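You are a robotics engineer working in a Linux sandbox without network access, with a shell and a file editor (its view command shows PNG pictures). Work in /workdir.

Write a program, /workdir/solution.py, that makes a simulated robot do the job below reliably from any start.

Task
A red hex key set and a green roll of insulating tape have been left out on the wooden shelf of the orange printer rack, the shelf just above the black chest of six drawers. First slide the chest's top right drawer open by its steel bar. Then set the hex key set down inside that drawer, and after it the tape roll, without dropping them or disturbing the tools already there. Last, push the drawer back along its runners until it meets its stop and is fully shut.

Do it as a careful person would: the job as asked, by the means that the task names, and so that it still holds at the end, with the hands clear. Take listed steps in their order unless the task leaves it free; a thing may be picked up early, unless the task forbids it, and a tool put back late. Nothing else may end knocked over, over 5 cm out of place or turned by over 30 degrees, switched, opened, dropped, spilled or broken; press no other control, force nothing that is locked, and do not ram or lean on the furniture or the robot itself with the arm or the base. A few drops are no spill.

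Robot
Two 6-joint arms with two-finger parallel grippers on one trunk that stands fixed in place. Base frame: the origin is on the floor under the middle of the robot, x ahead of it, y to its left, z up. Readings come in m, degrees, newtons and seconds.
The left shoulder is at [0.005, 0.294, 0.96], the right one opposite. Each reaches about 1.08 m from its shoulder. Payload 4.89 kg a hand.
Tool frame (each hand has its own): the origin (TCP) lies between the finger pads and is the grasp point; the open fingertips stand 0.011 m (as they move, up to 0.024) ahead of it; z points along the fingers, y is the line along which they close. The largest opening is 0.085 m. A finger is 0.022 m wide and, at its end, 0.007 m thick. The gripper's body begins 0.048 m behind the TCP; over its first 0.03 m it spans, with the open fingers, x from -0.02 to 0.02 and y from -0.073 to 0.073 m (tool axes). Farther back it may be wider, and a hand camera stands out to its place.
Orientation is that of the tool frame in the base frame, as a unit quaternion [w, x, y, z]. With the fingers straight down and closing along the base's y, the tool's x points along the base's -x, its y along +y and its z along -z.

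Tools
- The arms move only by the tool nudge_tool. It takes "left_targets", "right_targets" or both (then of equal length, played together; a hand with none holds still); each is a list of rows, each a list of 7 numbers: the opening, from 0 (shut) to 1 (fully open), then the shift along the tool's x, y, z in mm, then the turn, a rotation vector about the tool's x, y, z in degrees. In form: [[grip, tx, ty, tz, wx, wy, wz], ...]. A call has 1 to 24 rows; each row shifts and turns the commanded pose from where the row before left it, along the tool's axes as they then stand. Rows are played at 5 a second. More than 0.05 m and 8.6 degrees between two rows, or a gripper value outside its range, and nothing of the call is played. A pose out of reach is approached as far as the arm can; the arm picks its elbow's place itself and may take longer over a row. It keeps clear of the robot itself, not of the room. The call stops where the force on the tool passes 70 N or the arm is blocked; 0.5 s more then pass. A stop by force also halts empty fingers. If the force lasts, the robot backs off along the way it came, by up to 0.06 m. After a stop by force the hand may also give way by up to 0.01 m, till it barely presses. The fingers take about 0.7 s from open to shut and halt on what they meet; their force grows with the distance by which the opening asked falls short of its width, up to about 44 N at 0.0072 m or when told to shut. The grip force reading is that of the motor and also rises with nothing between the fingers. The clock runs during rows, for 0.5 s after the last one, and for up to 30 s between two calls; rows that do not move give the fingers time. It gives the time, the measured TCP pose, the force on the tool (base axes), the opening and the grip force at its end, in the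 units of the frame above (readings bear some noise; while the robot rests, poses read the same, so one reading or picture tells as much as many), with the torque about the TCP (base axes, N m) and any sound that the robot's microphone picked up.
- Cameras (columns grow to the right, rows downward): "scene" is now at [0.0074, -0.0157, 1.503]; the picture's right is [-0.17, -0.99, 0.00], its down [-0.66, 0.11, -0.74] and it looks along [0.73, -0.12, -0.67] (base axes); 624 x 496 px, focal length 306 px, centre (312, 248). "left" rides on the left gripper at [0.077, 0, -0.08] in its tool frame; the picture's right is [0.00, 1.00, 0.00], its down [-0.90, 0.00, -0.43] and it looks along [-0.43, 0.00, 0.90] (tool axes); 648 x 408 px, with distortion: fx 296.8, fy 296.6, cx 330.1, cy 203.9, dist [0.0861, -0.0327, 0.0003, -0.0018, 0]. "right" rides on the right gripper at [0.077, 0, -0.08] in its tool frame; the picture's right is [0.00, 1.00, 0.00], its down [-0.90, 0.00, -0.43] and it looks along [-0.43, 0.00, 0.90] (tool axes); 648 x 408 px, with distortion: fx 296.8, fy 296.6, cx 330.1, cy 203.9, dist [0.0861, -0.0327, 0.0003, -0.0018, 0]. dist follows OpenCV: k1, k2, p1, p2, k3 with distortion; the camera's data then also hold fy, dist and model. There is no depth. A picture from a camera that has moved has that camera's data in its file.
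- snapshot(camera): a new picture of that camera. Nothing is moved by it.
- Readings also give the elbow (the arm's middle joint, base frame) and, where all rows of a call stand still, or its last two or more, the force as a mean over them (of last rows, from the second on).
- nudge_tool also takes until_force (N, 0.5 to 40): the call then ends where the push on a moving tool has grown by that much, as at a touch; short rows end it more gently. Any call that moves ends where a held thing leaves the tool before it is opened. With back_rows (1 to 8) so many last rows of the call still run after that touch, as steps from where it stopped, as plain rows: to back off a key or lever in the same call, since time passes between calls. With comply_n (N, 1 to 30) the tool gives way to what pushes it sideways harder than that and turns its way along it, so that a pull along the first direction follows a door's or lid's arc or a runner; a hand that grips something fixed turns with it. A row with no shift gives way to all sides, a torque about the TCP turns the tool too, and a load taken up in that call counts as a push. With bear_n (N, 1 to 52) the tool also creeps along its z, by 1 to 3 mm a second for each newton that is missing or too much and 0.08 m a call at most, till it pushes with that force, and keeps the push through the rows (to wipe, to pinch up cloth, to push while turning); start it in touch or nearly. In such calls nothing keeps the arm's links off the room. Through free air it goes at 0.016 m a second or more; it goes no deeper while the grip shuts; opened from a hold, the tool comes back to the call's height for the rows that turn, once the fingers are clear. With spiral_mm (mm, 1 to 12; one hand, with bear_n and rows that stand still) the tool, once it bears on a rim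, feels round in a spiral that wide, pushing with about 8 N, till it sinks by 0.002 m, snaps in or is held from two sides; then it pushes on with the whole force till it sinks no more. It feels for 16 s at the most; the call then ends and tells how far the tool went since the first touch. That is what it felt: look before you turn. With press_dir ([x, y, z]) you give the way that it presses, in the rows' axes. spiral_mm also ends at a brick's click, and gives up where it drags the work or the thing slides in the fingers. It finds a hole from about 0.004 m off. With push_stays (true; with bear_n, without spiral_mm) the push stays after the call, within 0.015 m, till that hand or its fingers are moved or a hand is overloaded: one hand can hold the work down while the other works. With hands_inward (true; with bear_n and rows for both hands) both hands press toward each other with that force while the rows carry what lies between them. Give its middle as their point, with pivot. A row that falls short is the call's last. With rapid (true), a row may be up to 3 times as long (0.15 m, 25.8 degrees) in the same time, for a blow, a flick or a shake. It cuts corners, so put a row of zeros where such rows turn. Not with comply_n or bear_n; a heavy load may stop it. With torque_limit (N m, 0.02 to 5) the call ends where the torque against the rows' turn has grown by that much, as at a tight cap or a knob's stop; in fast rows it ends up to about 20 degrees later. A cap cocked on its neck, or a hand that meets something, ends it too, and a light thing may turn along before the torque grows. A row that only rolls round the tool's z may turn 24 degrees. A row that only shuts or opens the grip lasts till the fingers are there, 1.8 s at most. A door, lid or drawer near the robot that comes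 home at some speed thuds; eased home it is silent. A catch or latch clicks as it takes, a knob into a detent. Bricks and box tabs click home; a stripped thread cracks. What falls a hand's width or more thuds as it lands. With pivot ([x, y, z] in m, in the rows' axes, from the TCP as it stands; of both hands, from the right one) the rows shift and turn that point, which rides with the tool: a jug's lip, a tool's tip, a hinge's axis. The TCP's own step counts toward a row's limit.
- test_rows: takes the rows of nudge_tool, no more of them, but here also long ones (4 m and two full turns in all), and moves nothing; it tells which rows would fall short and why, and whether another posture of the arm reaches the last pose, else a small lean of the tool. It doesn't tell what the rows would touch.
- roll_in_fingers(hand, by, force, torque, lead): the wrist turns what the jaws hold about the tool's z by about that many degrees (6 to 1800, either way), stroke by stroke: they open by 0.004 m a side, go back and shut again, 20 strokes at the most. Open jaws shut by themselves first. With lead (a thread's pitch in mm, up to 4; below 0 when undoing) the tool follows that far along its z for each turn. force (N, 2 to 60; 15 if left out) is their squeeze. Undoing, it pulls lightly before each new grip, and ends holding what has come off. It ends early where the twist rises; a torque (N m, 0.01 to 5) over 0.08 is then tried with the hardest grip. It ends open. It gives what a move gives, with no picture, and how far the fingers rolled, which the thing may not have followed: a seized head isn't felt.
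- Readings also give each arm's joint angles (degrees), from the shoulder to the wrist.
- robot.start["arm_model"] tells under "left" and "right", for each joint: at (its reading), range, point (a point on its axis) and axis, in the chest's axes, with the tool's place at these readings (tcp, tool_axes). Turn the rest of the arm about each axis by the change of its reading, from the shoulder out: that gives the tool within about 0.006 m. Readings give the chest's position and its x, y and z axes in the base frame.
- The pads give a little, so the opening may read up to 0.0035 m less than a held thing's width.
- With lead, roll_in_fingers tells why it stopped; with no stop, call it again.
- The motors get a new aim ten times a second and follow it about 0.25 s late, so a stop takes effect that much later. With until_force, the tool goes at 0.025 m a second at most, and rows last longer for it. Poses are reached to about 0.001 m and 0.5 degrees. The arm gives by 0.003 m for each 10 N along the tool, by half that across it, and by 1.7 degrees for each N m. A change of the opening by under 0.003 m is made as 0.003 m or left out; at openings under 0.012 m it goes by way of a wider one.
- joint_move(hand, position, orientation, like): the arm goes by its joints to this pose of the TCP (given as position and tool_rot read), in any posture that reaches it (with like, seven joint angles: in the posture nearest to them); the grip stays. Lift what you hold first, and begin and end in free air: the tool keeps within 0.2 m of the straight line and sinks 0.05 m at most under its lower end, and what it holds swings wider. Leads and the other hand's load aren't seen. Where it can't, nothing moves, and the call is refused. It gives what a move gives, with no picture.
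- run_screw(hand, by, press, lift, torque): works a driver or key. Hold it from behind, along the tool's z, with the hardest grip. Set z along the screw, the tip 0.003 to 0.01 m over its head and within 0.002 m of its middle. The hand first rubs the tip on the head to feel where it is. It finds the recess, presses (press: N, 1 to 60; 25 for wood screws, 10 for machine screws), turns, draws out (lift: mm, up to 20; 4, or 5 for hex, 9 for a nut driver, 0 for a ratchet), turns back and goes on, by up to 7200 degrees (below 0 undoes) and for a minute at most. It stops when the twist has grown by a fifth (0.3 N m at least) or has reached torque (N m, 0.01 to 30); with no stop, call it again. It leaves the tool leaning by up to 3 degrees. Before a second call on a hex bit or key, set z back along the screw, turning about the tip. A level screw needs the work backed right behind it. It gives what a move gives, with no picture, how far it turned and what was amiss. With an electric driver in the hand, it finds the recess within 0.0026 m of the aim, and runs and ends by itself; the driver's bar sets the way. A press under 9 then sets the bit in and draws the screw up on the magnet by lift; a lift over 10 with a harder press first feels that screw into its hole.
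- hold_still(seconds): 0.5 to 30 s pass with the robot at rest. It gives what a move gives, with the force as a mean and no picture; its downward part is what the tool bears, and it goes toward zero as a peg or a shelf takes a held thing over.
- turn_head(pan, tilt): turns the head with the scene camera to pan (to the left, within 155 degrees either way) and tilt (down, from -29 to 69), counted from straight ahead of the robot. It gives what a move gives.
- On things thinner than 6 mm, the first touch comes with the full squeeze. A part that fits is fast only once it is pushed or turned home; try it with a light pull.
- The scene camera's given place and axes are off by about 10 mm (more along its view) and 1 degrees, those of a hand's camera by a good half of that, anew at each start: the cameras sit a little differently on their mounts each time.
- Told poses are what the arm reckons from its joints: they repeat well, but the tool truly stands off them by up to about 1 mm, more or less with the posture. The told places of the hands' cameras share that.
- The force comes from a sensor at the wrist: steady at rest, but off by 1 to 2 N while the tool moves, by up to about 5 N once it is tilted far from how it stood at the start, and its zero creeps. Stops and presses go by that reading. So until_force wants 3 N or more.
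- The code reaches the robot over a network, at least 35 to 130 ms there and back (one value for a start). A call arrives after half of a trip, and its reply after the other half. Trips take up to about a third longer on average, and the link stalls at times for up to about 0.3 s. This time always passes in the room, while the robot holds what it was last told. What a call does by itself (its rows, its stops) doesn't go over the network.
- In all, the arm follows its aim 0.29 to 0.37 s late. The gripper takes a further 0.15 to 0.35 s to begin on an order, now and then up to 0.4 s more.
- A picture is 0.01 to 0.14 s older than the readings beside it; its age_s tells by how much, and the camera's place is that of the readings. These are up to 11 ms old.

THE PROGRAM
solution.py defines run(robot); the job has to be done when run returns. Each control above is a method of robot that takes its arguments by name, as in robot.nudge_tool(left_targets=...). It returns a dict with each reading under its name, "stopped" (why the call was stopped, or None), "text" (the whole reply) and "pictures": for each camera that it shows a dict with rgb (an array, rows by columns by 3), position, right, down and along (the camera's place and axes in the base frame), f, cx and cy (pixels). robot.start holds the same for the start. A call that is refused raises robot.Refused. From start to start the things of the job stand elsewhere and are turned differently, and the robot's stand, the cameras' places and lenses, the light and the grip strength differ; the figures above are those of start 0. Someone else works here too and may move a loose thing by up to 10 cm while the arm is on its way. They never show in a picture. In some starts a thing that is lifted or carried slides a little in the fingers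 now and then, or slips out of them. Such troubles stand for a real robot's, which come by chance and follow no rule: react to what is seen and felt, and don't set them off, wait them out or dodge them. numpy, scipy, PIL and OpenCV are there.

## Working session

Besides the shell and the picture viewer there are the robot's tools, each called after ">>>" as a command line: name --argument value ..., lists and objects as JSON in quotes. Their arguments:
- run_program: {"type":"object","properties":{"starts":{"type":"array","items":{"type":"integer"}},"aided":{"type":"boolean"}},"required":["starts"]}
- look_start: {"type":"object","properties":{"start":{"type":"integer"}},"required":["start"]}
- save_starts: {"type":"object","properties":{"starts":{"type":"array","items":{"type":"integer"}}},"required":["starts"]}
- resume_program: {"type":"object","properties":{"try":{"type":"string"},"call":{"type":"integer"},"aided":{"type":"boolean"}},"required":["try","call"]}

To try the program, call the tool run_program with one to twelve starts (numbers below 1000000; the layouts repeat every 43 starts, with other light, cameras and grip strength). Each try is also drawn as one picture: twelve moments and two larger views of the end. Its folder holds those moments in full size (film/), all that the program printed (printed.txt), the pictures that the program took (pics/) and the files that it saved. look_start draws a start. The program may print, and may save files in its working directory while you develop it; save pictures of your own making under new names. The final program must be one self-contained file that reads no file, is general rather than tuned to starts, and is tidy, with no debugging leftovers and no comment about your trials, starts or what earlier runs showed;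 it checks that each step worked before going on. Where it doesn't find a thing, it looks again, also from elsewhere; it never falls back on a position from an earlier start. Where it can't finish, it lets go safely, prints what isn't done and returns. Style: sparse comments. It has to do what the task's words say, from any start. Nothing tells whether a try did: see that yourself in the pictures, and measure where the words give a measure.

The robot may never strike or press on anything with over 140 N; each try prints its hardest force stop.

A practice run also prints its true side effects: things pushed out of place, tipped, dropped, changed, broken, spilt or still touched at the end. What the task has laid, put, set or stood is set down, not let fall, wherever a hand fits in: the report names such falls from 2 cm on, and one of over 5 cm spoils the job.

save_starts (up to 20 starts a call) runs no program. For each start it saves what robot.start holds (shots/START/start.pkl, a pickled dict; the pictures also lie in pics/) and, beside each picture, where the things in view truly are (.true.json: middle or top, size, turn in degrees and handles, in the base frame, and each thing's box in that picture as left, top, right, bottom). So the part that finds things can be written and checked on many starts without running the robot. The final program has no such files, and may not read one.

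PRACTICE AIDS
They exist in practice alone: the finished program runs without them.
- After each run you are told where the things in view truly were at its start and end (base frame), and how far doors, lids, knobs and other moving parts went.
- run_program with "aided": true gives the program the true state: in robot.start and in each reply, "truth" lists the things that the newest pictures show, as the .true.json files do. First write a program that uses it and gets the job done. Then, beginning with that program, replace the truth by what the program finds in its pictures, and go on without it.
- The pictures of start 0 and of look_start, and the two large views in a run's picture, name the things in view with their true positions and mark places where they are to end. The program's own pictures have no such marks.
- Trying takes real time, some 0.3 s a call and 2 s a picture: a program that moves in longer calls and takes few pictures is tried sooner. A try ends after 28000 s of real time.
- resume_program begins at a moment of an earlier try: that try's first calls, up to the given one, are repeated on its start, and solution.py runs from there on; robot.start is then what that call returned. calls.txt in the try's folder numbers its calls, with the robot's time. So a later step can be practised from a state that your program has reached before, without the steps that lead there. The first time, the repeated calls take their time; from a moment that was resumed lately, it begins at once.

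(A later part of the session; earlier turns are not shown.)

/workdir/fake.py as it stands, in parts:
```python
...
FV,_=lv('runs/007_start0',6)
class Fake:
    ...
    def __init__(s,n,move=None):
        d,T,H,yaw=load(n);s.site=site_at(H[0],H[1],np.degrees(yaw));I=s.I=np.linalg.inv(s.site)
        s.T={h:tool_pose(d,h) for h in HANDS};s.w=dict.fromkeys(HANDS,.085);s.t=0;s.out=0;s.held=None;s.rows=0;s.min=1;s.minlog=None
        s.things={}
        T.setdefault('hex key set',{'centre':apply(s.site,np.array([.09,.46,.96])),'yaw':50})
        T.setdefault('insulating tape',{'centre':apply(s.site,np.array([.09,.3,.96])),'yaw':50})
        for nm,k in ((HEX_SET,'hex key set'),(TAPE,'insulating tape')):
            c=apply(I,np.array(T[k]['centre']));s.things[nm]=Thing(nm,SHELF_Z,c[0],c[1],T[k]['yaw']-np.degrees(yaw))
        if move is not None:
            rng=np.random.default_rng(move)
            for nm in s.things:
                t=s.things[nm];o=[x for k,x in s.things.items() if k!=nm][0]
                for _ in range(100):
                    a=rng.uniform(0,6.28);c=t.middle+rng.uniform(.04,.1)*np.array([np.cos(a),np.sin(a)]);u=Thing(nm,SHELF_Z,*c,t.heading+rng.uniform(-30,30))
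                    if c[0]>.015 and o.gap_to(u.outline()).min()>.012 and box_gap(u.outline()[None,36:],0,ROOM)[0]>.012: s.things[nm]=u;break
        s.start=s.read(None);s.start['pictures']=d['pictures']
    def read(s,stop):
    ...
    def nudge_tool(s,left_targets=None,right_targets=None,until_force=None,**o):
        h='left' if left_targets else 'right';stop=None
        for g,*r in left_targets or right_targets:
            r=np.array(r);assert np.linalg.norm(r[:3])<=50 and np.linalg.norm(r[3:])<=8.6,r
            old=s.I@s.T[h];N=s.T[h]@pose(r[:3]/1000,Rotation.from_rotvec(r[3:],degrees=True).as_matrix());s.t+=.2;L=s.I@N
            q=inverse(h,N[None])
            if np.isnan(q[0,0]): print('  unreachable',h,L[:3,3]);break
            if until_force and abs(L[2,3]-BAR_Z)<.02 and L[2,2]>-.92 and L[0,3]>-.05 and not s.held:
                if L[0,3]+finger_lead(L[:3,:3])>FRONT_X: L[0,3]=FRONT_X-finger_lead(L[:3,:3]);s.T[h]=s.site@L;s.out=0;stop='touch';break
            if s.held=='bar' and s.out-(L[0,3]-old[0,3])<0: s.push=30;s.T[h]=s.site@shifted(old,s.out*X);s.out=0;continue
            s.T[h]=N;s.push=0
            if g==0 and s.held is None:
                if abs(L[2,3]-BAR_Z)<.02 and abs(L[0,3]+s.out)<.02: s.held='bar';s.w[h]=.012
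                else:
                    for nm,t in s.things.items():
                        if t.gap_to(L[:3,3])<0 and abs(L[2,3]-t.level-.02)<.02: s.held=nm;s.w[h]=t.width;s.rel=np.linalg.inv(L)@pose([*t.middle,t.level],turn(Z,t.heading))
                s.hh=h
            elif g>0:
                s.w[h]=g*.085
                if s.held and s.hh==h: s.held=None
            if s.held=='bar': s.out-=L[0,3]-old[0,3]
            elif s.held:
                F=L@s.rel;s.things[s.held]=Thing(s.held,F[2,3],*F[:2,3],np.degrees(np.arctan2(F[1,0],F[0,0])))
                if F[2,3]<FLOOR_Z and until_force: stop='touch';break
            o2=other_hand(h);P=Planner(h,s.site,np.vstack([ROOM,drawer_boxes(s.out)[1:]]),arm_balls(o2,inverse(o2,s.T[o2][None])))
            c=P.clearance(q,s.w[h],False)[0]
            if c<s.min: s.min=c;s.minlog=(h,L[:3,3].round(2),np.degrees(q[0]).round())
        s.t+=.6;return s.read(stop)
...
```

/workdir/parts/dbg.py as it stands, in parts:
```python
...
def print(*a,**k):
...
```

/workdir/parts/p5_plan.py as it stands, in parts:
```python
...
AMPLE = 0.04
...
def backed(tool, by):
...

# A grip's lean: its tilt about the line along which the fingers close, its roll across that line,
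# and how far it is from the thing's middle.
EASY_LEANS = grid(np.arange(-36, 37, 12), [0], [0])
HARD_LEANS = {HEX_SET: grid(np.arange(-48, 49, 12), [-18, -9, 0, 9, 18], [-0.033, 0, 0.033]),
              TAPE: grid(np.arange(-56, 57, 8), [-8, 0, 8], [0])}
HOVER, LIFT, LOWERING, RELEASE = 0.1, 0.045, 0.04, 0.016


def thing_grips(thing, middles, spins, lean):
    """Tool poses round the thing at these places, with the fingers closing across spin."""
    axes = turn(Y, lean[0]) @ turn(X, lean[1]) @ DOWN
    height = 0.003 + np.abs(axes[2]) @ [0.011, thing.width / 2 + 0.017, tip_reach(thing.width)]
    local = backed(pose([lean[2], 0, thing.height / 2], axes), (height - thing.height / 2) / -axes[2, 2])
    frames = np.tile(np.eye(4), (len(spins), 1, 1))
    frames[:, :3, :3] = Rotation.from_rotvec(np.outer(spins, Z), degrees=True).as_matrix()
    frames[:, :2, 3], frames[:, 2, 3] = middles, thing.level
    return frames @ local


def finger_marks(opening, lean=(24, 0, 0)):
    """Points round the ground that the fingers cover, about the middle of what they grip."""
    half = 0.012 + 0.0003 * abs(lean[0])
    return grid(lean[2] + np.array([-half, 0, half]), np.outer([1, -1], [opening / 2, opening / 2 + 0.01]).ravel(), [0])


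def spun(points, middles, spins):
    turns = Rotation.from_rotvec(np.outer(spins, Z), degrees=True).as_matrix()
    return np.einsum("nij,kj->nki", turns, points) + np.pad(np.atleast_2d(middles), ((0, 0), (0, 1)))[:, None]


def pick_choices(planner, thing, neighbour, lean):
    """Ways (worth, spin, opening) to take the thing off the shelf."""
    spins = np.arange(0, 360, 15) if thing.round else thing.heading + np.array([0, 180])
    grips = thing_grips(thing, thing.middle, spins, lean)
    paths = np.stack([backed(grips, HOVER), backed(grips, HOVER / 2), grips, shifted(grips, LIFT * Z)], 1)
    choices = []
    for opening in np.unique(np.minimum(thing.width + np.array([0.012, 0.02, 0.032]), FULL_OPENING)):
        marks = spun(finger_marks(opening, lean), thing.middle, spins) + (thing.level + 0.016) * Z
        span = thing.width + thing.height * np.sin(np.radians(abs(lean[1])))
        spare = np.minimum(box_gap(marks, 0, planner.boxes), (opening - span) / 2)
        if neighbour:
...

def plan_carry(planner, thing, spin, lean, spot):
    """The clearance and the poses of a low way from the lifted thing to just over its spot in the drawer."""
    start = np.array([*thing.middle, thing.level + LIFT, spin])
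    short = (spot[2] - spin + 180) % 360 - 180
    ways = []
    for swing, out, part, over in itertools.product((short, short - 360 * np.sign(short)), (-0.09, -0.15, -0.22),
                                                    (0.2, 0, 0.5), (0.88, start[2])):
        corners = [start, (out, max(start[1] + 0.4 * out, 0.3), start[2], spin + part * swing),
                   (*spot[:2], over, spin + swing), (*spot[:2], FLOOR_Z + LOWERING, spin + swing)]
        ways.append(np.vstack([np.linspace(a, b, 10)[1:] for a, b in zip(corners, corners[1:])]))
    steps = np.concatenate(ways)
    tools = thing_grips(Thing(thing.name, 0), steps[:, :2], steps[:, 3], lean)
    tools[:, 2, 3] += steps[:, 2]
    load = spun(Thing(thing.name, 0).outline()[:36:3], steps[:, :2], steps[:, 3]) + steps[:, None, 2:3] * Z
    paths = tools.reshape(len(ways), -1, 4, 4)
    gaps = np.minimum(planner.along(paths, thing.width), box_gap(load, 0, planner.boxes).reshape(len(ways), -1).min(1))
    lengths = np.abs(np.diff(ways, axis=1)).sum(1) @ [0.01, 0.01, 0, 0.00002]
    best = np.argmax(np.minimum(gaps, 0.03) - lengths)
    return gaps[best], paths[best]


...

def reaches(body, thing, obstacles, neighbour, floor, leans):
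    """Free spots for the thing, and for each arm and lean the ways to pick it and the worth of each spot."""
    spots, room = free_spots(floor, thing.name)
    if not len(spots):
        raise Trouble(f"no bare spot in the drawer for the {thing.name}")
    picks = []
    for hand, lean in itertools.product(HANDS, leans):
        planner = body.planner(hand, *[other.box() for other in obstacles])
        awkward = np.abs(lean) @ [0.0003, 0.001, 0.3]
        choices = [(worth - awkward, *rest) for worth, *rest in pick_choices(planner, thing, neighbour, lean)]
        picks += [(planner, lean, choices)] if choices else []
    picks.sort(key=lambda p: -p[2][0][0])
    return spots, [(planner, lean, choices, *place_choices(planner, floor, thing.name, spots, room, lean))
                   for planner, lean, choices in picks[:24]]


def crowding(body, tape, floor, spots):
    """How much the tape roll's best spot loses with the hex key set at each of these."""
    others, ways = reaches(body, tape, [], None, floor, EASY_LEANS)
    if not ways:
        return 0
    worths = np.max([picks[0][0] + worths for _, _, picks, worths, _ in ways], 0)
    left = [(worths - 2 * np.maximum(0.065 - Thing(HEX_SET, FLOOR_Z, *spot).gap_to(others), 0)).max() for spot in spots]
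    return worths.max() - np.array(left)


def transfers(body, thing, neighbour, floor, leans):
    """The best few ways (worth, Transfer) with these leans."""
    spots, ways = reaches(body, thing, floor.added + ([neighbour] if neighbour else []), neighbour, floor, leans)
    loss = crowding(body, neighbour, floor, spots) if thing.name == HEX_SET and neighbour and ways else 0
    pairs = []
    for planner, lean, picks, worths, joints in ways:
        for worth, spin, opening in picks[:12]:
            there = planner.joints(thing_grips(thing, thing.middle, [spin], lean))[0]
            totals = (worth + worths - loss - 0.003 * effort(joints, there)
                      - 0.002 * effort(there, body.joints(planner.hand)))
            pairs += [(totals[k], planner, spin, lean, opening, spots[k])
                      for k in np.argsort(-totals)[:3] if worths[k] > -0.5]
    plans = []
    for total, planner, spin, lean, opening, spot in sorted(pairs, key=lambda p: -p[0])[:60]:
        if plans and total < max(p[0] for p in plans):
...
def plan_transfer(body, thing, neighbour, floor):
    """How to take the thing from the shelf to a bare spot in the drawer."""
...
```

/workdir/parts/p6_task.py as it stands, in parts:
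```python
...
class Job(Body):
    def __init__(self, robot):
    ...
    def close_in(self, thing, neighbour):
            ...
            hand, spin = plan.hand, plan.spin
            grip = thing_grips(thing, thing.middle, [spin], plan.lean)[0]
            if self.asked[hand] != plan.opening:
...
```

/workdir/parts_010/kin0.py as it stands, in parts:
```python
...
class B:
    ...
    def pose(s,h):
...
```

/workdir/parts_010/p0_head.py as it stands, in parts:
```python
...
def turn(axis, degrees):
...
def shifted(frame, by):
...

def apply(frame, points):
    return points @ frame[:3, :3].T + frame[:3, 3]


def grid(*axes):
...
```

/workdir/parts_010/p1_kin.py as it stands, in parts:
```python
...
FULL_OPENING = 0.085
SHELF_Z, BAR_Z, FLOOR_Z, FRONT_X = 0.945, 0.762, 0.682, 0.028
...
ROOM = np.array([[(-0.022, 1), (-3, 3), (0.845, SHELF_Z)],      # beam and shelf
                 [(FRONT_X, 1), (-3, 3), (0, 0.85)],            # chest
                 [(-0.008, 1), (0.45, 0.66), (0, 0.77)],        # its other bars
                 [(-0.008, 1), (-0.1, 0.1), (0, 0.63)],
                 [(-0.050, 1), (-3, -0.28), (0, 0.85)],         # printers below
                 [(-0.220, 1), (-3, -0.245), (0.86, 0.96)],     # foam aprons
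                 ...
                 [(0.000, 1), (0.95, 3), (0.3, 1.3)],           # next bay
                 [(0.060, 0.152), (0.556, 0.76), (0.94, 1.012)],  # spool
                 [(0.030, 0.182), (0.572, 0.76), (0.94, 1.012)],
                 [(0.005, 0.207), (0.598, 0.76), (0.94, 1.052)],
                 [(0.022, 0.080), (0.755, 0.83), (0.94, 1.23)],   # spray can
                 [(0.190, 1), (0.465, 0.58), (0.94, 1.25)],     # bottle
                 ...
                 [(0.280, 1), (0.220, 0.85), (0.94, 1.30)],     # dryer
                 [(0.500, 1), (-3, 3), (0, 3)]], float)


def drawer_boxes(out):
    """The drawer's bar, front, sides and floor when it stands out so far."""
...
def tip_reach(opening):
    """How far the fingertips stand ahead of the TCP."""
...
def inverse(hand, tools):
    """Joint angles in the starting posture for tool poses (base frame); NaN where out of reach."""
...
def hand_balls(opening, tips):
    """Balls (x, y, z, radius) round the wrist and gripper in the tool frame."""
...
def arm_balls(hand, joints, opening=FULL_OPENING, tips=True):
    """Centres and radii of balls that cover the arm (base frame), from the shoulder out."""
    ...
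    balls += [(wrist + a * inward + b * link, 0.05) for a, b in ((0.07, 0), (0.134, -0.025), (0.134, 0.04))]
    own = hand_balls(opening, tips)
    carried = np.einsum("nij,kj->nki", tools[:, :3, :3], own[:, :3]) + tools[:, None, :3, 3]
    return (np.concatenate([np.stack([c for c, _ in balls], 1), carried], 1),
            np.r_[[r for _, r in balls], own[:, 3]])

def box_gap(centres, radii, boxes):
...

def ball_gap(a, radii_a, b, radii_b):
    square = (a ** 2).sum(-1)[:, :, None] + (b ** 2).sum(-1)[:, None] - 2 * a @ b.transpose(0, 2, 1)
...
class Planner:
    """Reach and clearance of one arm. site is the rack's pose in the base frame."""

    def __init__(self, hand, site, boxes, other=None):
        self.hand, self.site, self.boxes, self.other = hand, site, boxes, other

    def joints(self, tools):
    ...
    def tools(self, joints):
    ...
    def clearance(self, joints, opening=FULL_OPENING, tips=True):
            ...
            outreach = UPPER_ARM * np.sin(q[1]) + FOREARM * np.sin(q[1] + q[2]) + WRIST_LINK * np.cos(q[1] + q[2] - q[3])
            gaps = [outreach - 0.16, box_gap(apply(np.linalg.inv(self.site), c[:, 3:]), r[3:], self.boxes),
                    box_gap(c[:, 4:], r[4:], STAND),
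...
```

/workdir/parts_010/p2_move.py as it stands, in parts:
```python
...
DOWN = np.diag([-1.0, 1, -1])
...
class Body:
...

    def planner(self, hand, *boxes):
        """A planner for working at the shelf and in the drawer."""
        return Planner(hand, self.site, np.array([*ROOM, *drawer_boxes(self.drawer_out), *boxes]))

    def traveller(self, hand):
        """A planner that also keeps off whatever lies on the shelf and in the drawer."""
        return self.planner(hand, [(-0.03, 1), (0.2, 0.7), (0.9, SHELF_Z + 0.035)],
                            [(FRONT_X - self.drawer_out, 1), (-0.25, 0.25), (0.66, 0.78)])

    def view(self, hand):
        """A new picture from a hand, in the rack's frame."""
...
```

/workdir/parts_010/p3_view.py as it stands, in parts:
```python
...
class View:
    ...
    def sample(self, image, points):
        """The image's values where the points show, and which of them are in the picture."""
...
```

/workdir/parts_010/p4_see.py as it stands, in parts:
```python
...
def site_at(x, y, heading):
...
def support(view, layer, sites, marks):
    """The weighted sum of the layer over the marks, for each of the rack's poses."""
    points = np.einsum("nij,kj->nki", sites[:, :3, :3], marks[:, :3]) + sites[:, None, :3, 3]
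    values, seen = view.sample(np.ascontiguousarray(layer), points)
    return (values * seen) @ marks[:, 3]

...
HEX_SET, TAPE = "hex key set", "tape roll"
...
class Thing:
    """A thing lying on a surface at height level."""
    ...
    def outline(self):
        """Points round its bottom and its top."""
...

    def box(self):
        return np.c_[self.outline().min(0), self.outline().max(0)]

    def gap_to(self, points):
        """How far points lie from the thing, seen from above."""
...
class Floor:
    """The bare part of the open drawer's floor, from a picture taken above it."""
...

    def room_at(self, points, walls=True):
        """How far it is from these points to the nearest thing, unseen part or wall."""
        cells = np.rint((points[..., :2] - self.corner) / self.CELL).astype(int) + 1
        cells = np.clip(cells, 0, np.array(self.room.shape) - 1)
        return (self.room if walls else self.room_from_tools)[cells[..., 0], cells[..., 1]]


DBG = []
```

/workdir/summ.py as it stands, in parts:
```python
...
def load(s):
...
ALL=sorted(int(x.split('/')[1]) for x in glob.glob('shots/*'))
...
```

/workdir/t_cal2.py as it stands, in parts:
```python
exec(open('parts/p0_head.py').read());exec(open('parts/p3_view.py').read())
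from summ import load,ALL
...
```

View /workdir/v/a.png

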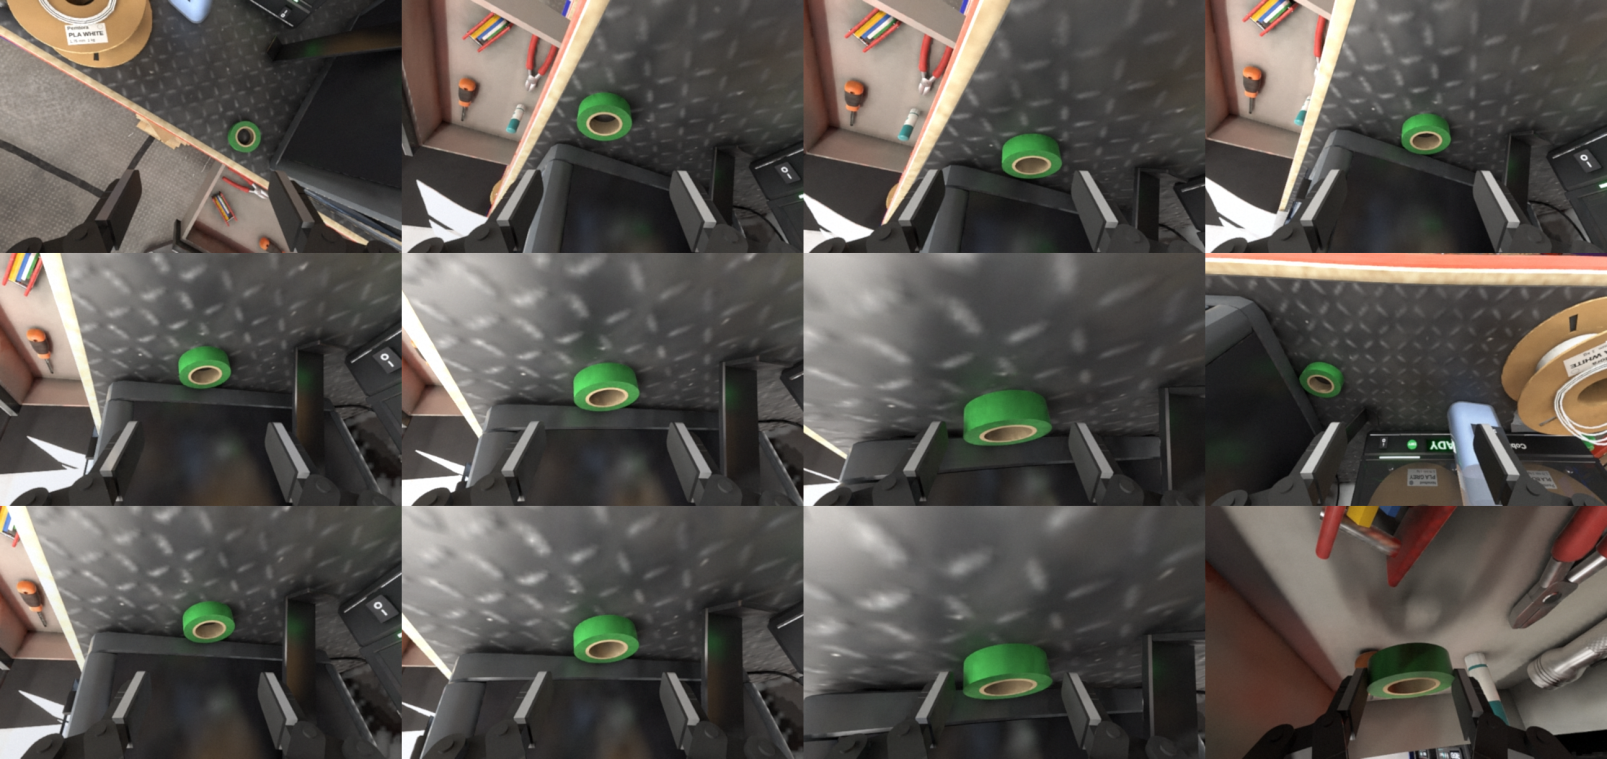

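```bash
cd /workdir && sed -n 58,200p fake.py; cat fk.sh; for r in runs/010_* runs/011_*; do python3 - $r <<'E'
import sys,re,numpy as np
L=open(sys.argv[1]+'/log.txt').read().split('\n')
for n in ('hex','tap'):
    P=[np.array(re.search(r'\[(.*)\]',l)[1].split(),float) for l in L if l.startswith('find_thing '+n) and 'None' not in l]
    P=[p for p in P if p[0]>-0.005 and p[1]>0.24]
    if np.linalg.norm(P[0]-P[-1])>0.02: print(sys.argv[1],n,P[0],P[-1],round(np.linalg.norm(P[0]-P[-1]),3))
E
done
```

```text
def test(n,move=None):
    F=Fake(n,move);g=lib.__dict__;log=[]
    g['calibrate']=lambda *a:(np.eye(4),1);g['find_rack']=lambda v:F.site;g['refine_rack']=lambda v:np.eye(4)
    g['find_bar']=lambda v,a,b:np.array([F.out,0])
    def ft(v,name,level,zone,floor=None):
        t=F.things[name];t.sure=True
        return t if abs(t.level-level)<.02 else None
    g['find_thing']=ft
    if 'Floor0' not in g: g['Floor0']=g['Floor'];g['pt0']=g['plan_transfer'];g['ps0']=Job.plan_slide;g['FL']=g['Floor'](FV,.3096)
    def fl(v,out):
        import copy
        f=copy.copy(g['FL']);f.added=[];f.corner=f.corner+[.3096-out,0];t=F.things[HEX_SET]
        return f
    g['Floor']=fl
    def pt(*a):
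        p=g['pt0'](*a);log.append('%s t%s o%d %s w%.0f'%(p.hand[0],p.lean,p.opening*1000,(p.spot*[100,100,1]).round().astype(int),DBG[-1]*1000));return p
    g['plan_transfer']=pt
    def ps(self,end):
        h,st=g['ps0'](self,end);log.append('%s %s w%.0f'%(h[0],[(*BAR_LIES[np.abs(BAR_AXES-a).sum((1,2)).argmin()].tolist(),round(float(o),2)) for a,o in st],DBG[-1]*1000));return h,st
    Job.plan_slide=ps
    Body.view=lambda self,h:View({'rgb':np.zeros((2,2,3))},np.eye(4))
    t=time.time();run(F)
    print(n,'cpu %.0f t %.0f min %.0f'%(time.time()-t,F.t,F.min*1000),*log[1:-1],sep=' | ',flush=True)
    if F.min<.01: print('    ',F.minlog)
if __name__=='__main__':
    mv=int(os.environ['MOVE']) if 'MOVE' in os.environ else None
    for n in [int(a) for a in sys.argv[1:]] or range(43): test(n,None if mv is None else mv*100+n)
export OMP_NUM_THREADS=1 OPENBLAS_NUM_THREADS=1; (python3 fake.py $(seq 0 21) > /tmp/f1.txt 2>&1 &  python3 fake.py $(seq 22 42) > /tmp/f2.txt 2>&1; wait); cat /tmp/f1.txt /tmp/f2.txt | tr -s ' ' | tr -d ','
runs/010_start18 hex [0.0427 0.428 ] [0.1006 0.3807] 0.075
runs/010_start22 hex [0.0215 0.4548] [0.0628 0.493 ] 0.056
runs/010_start27 hex [0.0799 0.4493] [0.0956 0.3883] 0.063
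runs/010_start39 hex [0.0751 0.4502] [0.0318 0.4216] 0.052
runs/011_start136 tap [0.1102 0.3244] [0.1482 0.3497] 0.046
runs/011_start140 tap [0.0285 0.3323] [0.1262 0.3305] 0.098
runs/011_start141 hex [0.0551 0.4451] [0.1397 0.4292] 0.086
runs/011_start144 hex [0.058  0.4774] [0.1325 0.4922] 0.076
runs/011_start146 tap [0.0494 0.2964] [0.1502 0.2601] 0.107
```

```bash
cd /workdir && python3 - <<'E'
p='parts/p5_plan.py';s=open(p).read()
s=s.replace('''    height = 0.003 + np.abs(axes[2]) @ [0.011, thing.width / 2 + 0.017, tip_reach(thing.width)]
    local = backed(pose([lean[2], 0, thing.height / 2], axes), (height - thing.height / 2) / -axes[2, 2])
''','''    # The fingertips' lower corners come to the thing's middle, just clear of the surface.
    corner = axes @ [-0.008 * axes[2, 0], 0, tip_reach(thing.width)]
    height = 0.0025 + np.abs(axes[2]) @ [0.011, thing.width / 2 + 0.008, tip_reach(thing.width)]
    local = pose([lean[2] - corner[0], -corner[1], height], axes)
''')
s=s.replace("TAPE: grid(np.arange(-56, 57, 8), [-8, 0, 8], [0])","TAPE: grid(np.arange(-56, 57, 8), [-5, 0, 5], [0])")
open(p,'w').write(s)
E
cat > t_mv.py <<'E'
# planning only: one thing moved at random
from fake import *
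import copy
FL=Floor(FV,.3096)
def case(n,seed):
    F=Fake(n);rng=np.random.default_rng(seed*1000+n);nm=(HEX_SET,TAPE)[seed%2];t=F.things[nm];o=F.things[(TAPE,HEX_SET)[seed%2]]
    for _ in range(200):
        a=rng.uniform(0,6.28);c=t.middle+rng.uniform(.045,.1)*np.array([np.cos(a),np.sin(a)]);u=Thing(nm,SHELF_Z,*c,t.heading)
        if c[0]>.015 and (nm==TAPE or o.gap_to(u.outline()).min()>.008) and box_gap(u.outline()[None,36:],0,ROOM)[0]>.008: break
    b=Job(F);b.site=F.site;b.drawer_out=.3096;f=copy.copy(FL);f.added=[] if nm==HEX_SET else [Thing(HEX_SET,FLOOR_Z,-.15,.16,60)]
    return b,u,(o if nm==HEX_SET else None),f
if __name__=='__main__':
  for seed in map(int,sys.argv[1:]):
    for n in range(43):
        b,u,o,f=case(n,seed);t0=time.time()
        try: p=plan_transfer(b,u,o,f);r='%s %s o%d w%.0f'%(p.hand[0],p.lean,p.opening*1000,DBG[-1]*1000)
        except Trouble as e: r='FAIL'
        print(seed,n,u.name[:3],b.site[:2,3].round(2),round(np.degrees(np.arctan2(b.site[1,0],b.site[0,0]))),u.middle.round(3),round(u.heading),r,'%.0fs'%(time.time()-t0),flush=True)
E
export OMP_NUM_THREADS=1 OPENBLAS_NUM_THREADS=1; (python3 t_mv.py 0 2 4 > /tmp/m1.txt 2>&1 & python3 t_mv.py 1 3 5 > /tmp/m2.txt 2>&1; wait); cat /tmp/m1.txt /tmp/m2.txt | wc -l;  cat /tmp/m1.txt /tmp/m2.txt | grep -E 'FAIL|w-|w[0-3]?[0-9] ' | tr -s ' '
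```

```text
258
0 1 hex [ 0.77 -0.3 ] 0 [0.111 0.521] 0 FAIL 1s
0 10 hex [ 0.89 -0.02] 45 [0.105 0.428] 0 FAIL 1s
0 14 hex [ 0.82 -0.64] 0 [0.091 0.402] -24 FAIL 1s
0 26 hex [ 0.87 -0.3 ] 0 [0.026 0.427] -7 FAIL 1s
2 9 hex [ 0.72 -0.24] 0 [0.083 0.528] 179 FAIL 1s
2 15 hex [ 0.96 -0.09] 45 [0.081 0.524] -187 FAIL 1s
2 19 hex [ 0.87 -0.19] 0 [0.041 0.536] 165 FAIL 1s
2 21 hex [ 0.96 -0.09] 45 [0.044 0.349] 133 FAIL 1s
4 4 hex [ 0.72 -0.24] 0 [0.078 0.365] 0 FAIL 1s
4 11 hex [ 0.87 -0.64] 0 [0.039 0.388] 0 FAIL 1s
4 12 hex [ 0.82 -0.24] 0 [0.052 0.357] 0 FAIL 1s
4 23 hex [ 0.96 -0.02] 45 [0.127 0.522] 18 l [-12. 18. -0.033] o54 w35 2s
4 26 hex [ 0.87 -0.3 ] 0 [0.073 0.527] -7 FAIL 1s
1 27 tap [ 0.92 -0.24] 0 [0.123 0.306] 0 FAIL 0s
3 7 tap [ 0.72 -0.14] 0 [0.175 0.284] 0 l [-32 -5 0] o74 w23 1s
```

```bash
cd /workdir && cat summ.py | head -30; python3 - <<'E'
from lib import *
from summ import load,ALL
import collections
A=collections.defaultdict(list)
for s in ALL:
    d,T,H,yaw=load(s);I=np.linalg.inv(site_at(H[0],H[1],np.degrees(yaw)))
    for f in glob.glob('shots/%d/pics/*.true.json'%s):
        J=json.load(open(f));J=J if isinstance(J,list) else J.get('things',J)
        for t in J:
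            if 'centre' not in t: continue
            c=apply(I,np.array(t['centre']))
            if c[2]>0.93 and c[2]<1.4 and 0.15<c[1]<0.9 and c[0]<.45 and t['name'] not in('hex key set','insulating tape'): A[t['name']].append([*c,*t.get('size',[0,0,0]),(t.get('yaw',0)-np.degrees(yaw))%360])
for k,v in A.items(): v=np.array(v);print(k,len(v),v.mean(0).round(3),np.ptp(v,axis=0).round(3))
E
```

```text
import json,pickle,glob,sys,numpy as np
def load(s):
    d=pickle.load(open(f'shots/{s}/start.pkl','rb'))
    T={}
    for c in ['scene','left','right']:
        for t in json.load(open(f'shots/{s}/pics/000_{c}.true.json'))['things']: T[t['name']]=t
    dr=T['top right drawer']
    yaw=np.arctan2(-dr['axis'][1],-dr['axis'][0]);H=np.array(dr['handles'][0])
    return d,T,H,yaw
ALL=sorted(int(x.split('/')[1]) for x in glob.glob('shots/*'))
if __name__=='__main__':
  for s in ALL:
    d,T,H,yaw=load(s)
    R=np.array([[np.cos(yaw),np.sin(yaw)],[-np.sin(yaw),np.cos(yaw)]])
    f=lambda p:np.round(R@(np.array(p[:2])-H[:2]),3)
    h=T.get('hex key set');t=T.get('insulating tape')
    print(s,'H',H,'yaw %.1f'%np.degrees(yaw),'| hex',h and f(h['centre']),h and round(h['yaw']-np.degrees(yaw)),'| tape',t and f(t['centre']),'|Lbase',f([.06,.42]),'Rbase',f([.06,-.42]),'door',f(T['printer eleven door']['centre']) if 'printer eleven door' in T else None, 'L',f(d['left_position']),'R',f(d['right_position']))
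adhesive spray can 36 [  0.051   0.785   1.071   0.052   0.052   0.252 270.   ] [0.001 0.001 0.    0.    0.    0.    0.   ]
spray trigger 18 [  0.22    0.483   1.183   0.      0.      0.    262.5  ] [  0.   0.   0.   0.   0.   0. 315.]
filament coil 36 [  0.109   0.657   1.029   0.116   0.106   0.04  270.   ] [0.001 0.001 0.    0.    0.    0.    0.   ]
alcohol spray bottle 30 [  0.226   0.526   1.095   0.096   0.056   0.3   262.   ] [0.001 0.001 0.    0.    0.    0.    0.   ]
filament spool 36 [  0.106   0.657   0.977   0.2     0.2     0.064 310.   ] [0.001 0.001 0.    0.    0.    0.    0.   ]
printed brace 15 [  0.241   0.285   1.046   0.033   0.044   0.21  270.   ] [0.001 0.001 0.    0.    0.    0.    0.   ]
adhesive can spray button 27 [  0.051   0.785   1.211   0.      0.      0.    310.   ] [ 0.001  0.001  0.     0.     0.     0.    45.   ]
dryer dry key 6 [  0.296   0.416   0.985   0.      0.      0.    315.   ] [0.001 0.    0.    0.    0.    0.    0.   ]
dryer power switch 3 [  0.298   0.356   0.981   0.      0.      0.    315.   ] [0. 0. 0. 0. 0. 0. 0.]
clear plastic bag 6 [  0.238   0.684   0.954   0.      0.      0.    315.   ] [0. 0. 0. 0. 0. 0. 0.]
dryer lid 6 [  0.375   0.546   1.24    0.      0.      0.    315.   ] [0. 0. 0. 0. 0. 0. 0.]
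```

```bash
cd /workdir && python3 - <<'E'
def sub(p,*pairs):
    s=open(p).read()
    for a,b in pairs:
        assert s.count(a)==1,(p,a,s.count(a));s=s.replace(a,b)
    open(p,'w').write(s)
sub('parts/p1_kin.py',
('''                 [(0.060, 0.152), (0.556, 0.76), (0.94, 1.012)],  # spool
                 [(0.030, 0.182), (0.572, 0.76), (0.94, 1.012)],
                 [(0.005, 0.207), (0.598, 0.76), (0.94, 1.052)],
''',''),
('''                 [(0.500, 1), (-3, 3), (0, 3)]], float)
''','''                 [(0.500, 1), (-3, 3), (0, 3)]], float)
# Upright cylinders as x, y, radius and top.
SPOOL = np.array([(0.106, 0.657, 0.101, 1.011), (0.109, 0.657, 0.064, 1.052)])
'''),
('''def ball_gap(''','''def cylinder_gap(centres, radii, cylinders):
    gap = np.full(len(centres), np.inf)
    for x, y, radius, top in cylinders:
        aside = np.hypot(centres[..., 0] - x, centres[..., 1] - y) - radius
        gap = np.minimum(gap, (np.hypot(np.maximum(aside, 0), np.maximum(centres[..., 2] - top, 0)) - radii).min(1))
    return gap


def ball_gap('''),
('''    def __init__(self, hand, site, boxes, other=None):
        self.hand, self.site, self.boxes, self.other = hand, site, boxes, other
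''','''    def __init__(self, hand, site, boxes, things=()):
        self.hand, self.site, self.boxes, self.other = hand, site, boxes, None
        self.cylinders = np.vstack([SPOOL, *(thing.cylinders() for thing in things)])

    def gap(self, centres, radii=0):
        """The room round each set of balls in the rack's frame."""
        return np.minimum(box_gap(centres, radii, self.boxes), cylinder_gap(centres, radii, self.cylinders))
'''),
("box_gap(apply(np.linalg.inv(self.site), c[:, 3:]), r[3:], self.boxes)","self.gap(apply(np.linalg.inv(self.site), c[:, 3:]), r[3:])"),
('''    own = hand_balls(opening, tips)
    carried = np.einsum("nij,kj->nki", tools[:, :3, :3], own[:, :3]) + tools[:, None, :3, 3]
    return (np.concatenate([np.stack([c for c, _ in balls], 1), carried], 1),
''','''    own = hand_balls(opening, tips)
    return (np.concatenate([np.stack([c for c, _ in balls], 1), apply(tools, own[:, :3])], 1),
'''))
sub('parts/p0_head.py',
('''def apply(frame, points):
    return points @ frame[:3, :3].T + frame[:3, 3]
''','''def apply(frames, points):
    """The points as one frame places them, or as each of several does."""
    if frames.ndim == 2:
        return points @ frames[:3, :3].T + frames[:3, 3]
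    return points @ frames[:, :3, :3].transpose(0, 2, 1) + frames[:, None, :3, 3]
'''))
sub('parts/p2_move.py',
('''    def planner(self, hand, *boxes):
        """A planner for working at the shelf and in the drawer."""
        return Planner(hand, self.site, np.array([*ROOM, *drawer_boxes(self.drawer_out), *boxes]))
''','''    def planner(self, hand, things=(), boxes=()):
        """A planner for working at the shelf and in the drawer."""
        return Planner(hand, self.site, np.array([*ROOM, *drawer_boxes(self.drawer_out), *boxes]), things)
'''),
('''        return self.planner(hand, [(-0.03, 1), (0.2, 0.7), (0.9, SHELF_Z + 0.035)],
                            [(FRONT_X - self.drawer_out, 1), (-0.25, 0.25), (0.66, 0.78)])
''','''        return self.planner(hand, boxes=[[(-0.03, 1), (0.2, 0.7), (0.9, SHELF_Z + 0.035)],
                                         [(FRONT_X - self.drawer_out, 1), (-0.25, 0.25), (0.66, 0.78)]])
'''))
sub('parts/p4_see.py',
('''    points = np.einsum("nij,kj->nki", sites[:, :3, :3], marks[:, :3]) + sites[:, None, :3, 3]
    values, seen = view.sample(np.ascontiguousarray(layer), points)
''','''    values, seen = view.sample(np.ascontiguousarray(layer), apply(sites, marks[:, :3]))
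'''),
('''    def box(self):
        return np.c_[self.outline().min(0), self.outline().max(0)]
''','''    def cylinders(self):
        """A row of upright cylinders that fills it."""
        along = np.unique(np.linspace(-1, 1, 8) * (self.length - self.width) / 2)
        middles = self.middle + np.outer(along, turn(Z, self.heading)[:2, 0])
        return [(x, y, self.width / 2, self.level + self.height) for x, y in middles]
'''),
('''    def room_at(self, points, walls=True):
        """How far it is from these points to the nearest thing, unseen part or wall."""
        cells = np.rint((points[..., :2] - self.corner) / self.CELL).astype(int) + 1
        cells = np.clip(cells, 0, np.array(self.room.shape) - 1)
        return (self.room if walls else self.room_from_tools)[cells[..., 0], cells[..., 1]]
''','''    def cells(self, points):
        cells = np.rint((points[..., :2] - self.corner) / self.CELL).astype(int) + 1
        return tuple(np.moveaxis(np.clip(cells, 0, np.array(self.room.shape) - 1), -1, 0))

    def room_at(self, points):
        """How far it is from these points to the nearest thing, unseen part or wall."""
        return np.min([self.room[self.cells(points)]] + [thing.gap_to(points) for thing in self.added], 0)
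'''))
s=open('parts/p5_plan.py').read()
a=s.index("# A grip's lean");b=s.index('def plan_carry')
s=s[:a]+'''# A grip's lean: its tilt about the line along which the fingers close, its roll across that line,
# and how far it is from the thing's middle.
EASY_LEANS = grid(np.arange(-36, 37, 12), [0], [0])
HARD_LEANS = {HEX_SET: grid(np.arange(-48, 49, 12), [-18, -9, 0, 9, 18], [-0.04, -0.025, 0, 0.025, 0.04]),
              TAPE: grid(np.arange(-56, 57, 8), [-5, 0, 5], [0])}
HOVER, LIFT, LOWERING, RELEASE = 0.1, 0.045, 0.04, 0.016


def lying(middles, spins, level):
    """Frames at these places, turned about the vertical."""
    frames = np.tile(np.eye(4), (len(spins), 1, 1))
    frames[:, :3, :3] = Rotation.from_rotvec(np.outer(spins, Z), degrees=True).as_matrix()
    frames[:, :2, 3], frames[:, 2, 3] = middles, level
    return frames


def thing_grips(thing, frames, lean):
    """Tool poses round the thing where it lies in these frames, with the fingers closing along their y."""
    axes = turn(Y, lean[0]) @ turn(X, lean[1]) @ DOWN
    # The fingertips' lower corners come to the thing's middle, just clear of the surface.
    corner = axes @ [-0.008 * axes[2, 0], 0, tip_reach(thing.width)]
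    height = 0.0025 + np.abs(axes[2]) @ [0.011, thing.width / 2 + 0.008, tip_reach(thing.width)]
    return frames @ pose([lean[2] - corner[0], -corner[1], height], axes)


def pick_grips(thing, spins, lean):
    return thing_grips(thing, lying(thing.middle, spins, thing.level), lean)


def finger_points(opening):
    return grid([-0.011, 0, 0.011], np.outer([1, -1], [opening / 2, opening / 2 + 0.008]).ravel(),
                tip_reach(opening) - np.array([0, 0.016, 0.032]))


def pick_choices(planner, thing, lean):
    """Ways (worth, spin, opening) to take the thing off the shelf."""
    spins = np.arange(0, 360, 15) if thing.round else thing.heading + np.array([0, 180])
    grips = pick_grips(thing, spins, lean)
    paths = np.stack([backed(grips, HOVER), backed(grips, HOVER / 2), grips, shifted(grips, LIFT * Z)], 1)
    span = thing.width + thing.height * np.sin(np.radians(abs(lean[1])))
    choices = []
    for opening in np.unique(np.minimum(thing.width + np.array([0.008, 0.013, 0.02, 0.032]), FULL_OPENING)):
        fingers = np.maximum(apply(grips, finger_points(opening)), [-np.inf, -np.inf, thing.level + 0.016])
        spare = np.minimum(planner.gap(fingers), (opening - span) / 2)
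        if (spare > 0.002).any():
            room = np.minimum(planner.along(paths, opening, tips=False), AMPLE)
            choices += [(a + b + min(b - 0.006, 0) * 3, spin, opening)
                        for a, b, spin in zip(room, spare, spins) if a > 0.003 and b > 0.002]
    best = {spin: (worth, spin, opening) for worth, spin, opening in sorted(choices)}
    return sorted(best.values(), reverse=True)


def free_spots(floor, name):
    """Places (x, y, spin) where the thing fits on bare floor, and the room round it."""
    thing = Thing(name, 0)
    inner = grid(np.linspace(-0.35, 0.35, 7) * thing.length, np.linspace(-0.35, 0.35, 3) * thing.width, [0])
    spots = grid(np.arange(floor.corner[0] + 0.04, -0.06, 0.015), np.arange(-0.2, 0.21, 0.015), np.arange(0, 360, 30))
    room = floor.room_at(apply(lying(spots[:, :2], spots[:, 2], 0), np.vstack([thing.outline()[:36:3], inner]))).min(1)
    return spots[room > 0.005], room[room > 0.005]


def place_choices(planner, floor, thing, spots, room, lean):
    """The worth of setting the thing down at each spot, and the joint angles there."""
    opening = thing.width + RELEASE
    grips = thing_grips(thing, lying(spots[:, :2], spots[:, 2], FLOOR_Z), lean)
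    room = np.minimum(room, floor.room_at(apply(grips, finger_points(opening))).min(1))
    paths = np.stack([shifted(grips, up * Z) for up in (0, 0.1, 0.2)], 1)
    gap = np.full(len(spots), -1.0)
    if (room > 0.005).any():
        gap[room > 0.005] = planner.along(paths[room > 0.005], opening, tips=False)
    # A tool in the drawer may stand as high as its sides, so the hand's body keeps off them too.
    balls = hand_balls(opening, tips=False)
    centres = apply(grips, balls[:, :3])
    beside = floor.room_from_tools[floor.cells(centres)]
    spare = (np.hypot(beside, np.maximum(centres[..., 2] - FLOOR_Z - 0.09, 0)) - balls[:, 3]).min(1)
    worth = np.minimum(gap, 0.03) + np.minimum(room, 0.025) + np.minimum(spare, 0.02) + 2 * np.minimum(spare - 0.005, 0)
    return np.where(gap > 0.008, worth, -1), planner.joints(grips)


'''+s[b:]
open('parts/p5_plan.py','w').write(s)
sub('parts/p5_plan.py',
('''    tools = thing_grips(Thing(thing.name, 0), steps[:, :2], steps[:, 3], lean)
    tools[:, 2, 3] += steps[:, 2]
    load = spun(Thing(thing.name, 0).outline()[:36:3], steps[:, :2], steps[:, 3]) + steps[:, None, 2:3] * Z
    paths = tools.reshape(len(ways), -1, 4, 4)
    gaps = np.minimum(planner.along(paths, thing.width), box_gap(load, 0, planner.boxes).reshape(len(ways), -1).min(1))
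''','''    frames = lying(steps[:, :2], steps[:, 3], steps[:, 2])
    paths = thing_grips(thing, frames, lean).reshape(len(ways), -1, 4, 4)
    load = apply(frames, Thing(thing.name, 0).outline()[:36:3])
    gaps = np.minimum(planner.along(paths, thing.width), planner.gap(load).reshape(len(ways), -1).min(1))
'''),
("def reaches(body, thing, obstacles, neighbour, floor, leans):","def reaches(body, thing, obstacles, floor, leans):"),
("body.planner(hand, *[other.box() for other in obstacles])","body.planner(hand, obstacles)"),
("pick_choices(planner, thing, neighbour, lean)]","pick_choices(planner, thing, lean)]"),
("place_choices(planner, floor, thing.name, spots","place_choices(planner, floor, thing, spots"),
("reaches(body, tape, [], None, floor, EASY_LEANS)","reaches(body, tape, [], floor, EASY_LEANS)"),
("if neighbour else []), neighbour, floor, leans)","if neighbour else []), floor, leans)"),
("planner.joints(thing_grips(thing, thing.middle, [spin], lean))[0]","planner.joints(pick_grips(thing, [spin], lean))[0]"))
s=open('parts/p6_task.py').read();s=s.replace("thing_grips(thing, thing.middle, [spin], plan.lean)","pick_grips(thing, [spin], plan.lean)");open('parts/p6_task.py','w').write(s)
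sub('fake.py',("drawer_boxes(s.out)[1:]]),arm_balls(o2,inverse(o2,s.T[o2][None])))","drawer_boxes(s.out)[1:]]));P.other=arm_balls(o2,inverse(o2,s.T[o2][None]))"),
("box_gap(u.outline()[None,36:],0,ROOM)[0]>.012","Planner('left',s.site,ROOM).gap(u.outline()[None,36:])[0]>.012"))
sub('t_mv.py',("box_gap(u.outline()[None,36:],0,ROOM)[0]>.008","Planner('left',F.site,ROOM).gap(u.outline()[None,36:])[0]>.008"))
E
export OMP_NUM_THREADS=1 OPENBLAS_NUM_THREADS=1; (python3 t_mv.py 0 2 4 > /tmp/m1.txt 2>&1 & python3 t_mv.py 1 3 5 > /tmp/m2.txt 2>&1; wait); cat /tmp/m1.txt /tmp/m2.txt | wc -l;  cat /tmp/m1.txt /tmp/m2.txt | grep -E 'FAIL|w-|w[0-3]?[0-9] |rror' | tr -s ' '; awk '{print $NF}' /tmp/m?.txt | sort -n | tail -3
```

```text
258
2 26 hex [ 0.87 -0.3 ] 0 [0.097 0.54 ] -7 FAIL 1s
1 27 tap [ 0.92 -0.24] 0 [0.123 0.306] 0 l [48 -5 0] o85 w22 1s
4s
4s
5s
```

```bash
cd /workdir && export OMP_NUM_THREADS=1 OPENBLAS_NUM_THREADS=1; (python3 t_mv.py 6 7 8 9 > /tmp/m3.txt 2>&1 & python3 t_mv.py 10 11 12 13 > /tmp/m4.txt 2>&1; wait); cat /tmp/m3.txt /tmp/m4.txt | wc -l;  cat /tmp/m3.txt /tmp/m4.txt | grep -E 'FAIL|w-|w[0-3]?[0-9] |rror' | tr -s ' '
```

```text
344
7 27 tap [ 0.92 -0.24] 0 [0.132 0.266] 0 FAIL 1s
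8 22 hex [1. 0.09] 45 [0.048 0.548] -35 l [24. 18. 0.04] o47 w20 1s
10 27 hex [ 0.92 -0.24] 0 [0.136 0.404] 50 FAIL 1s
```

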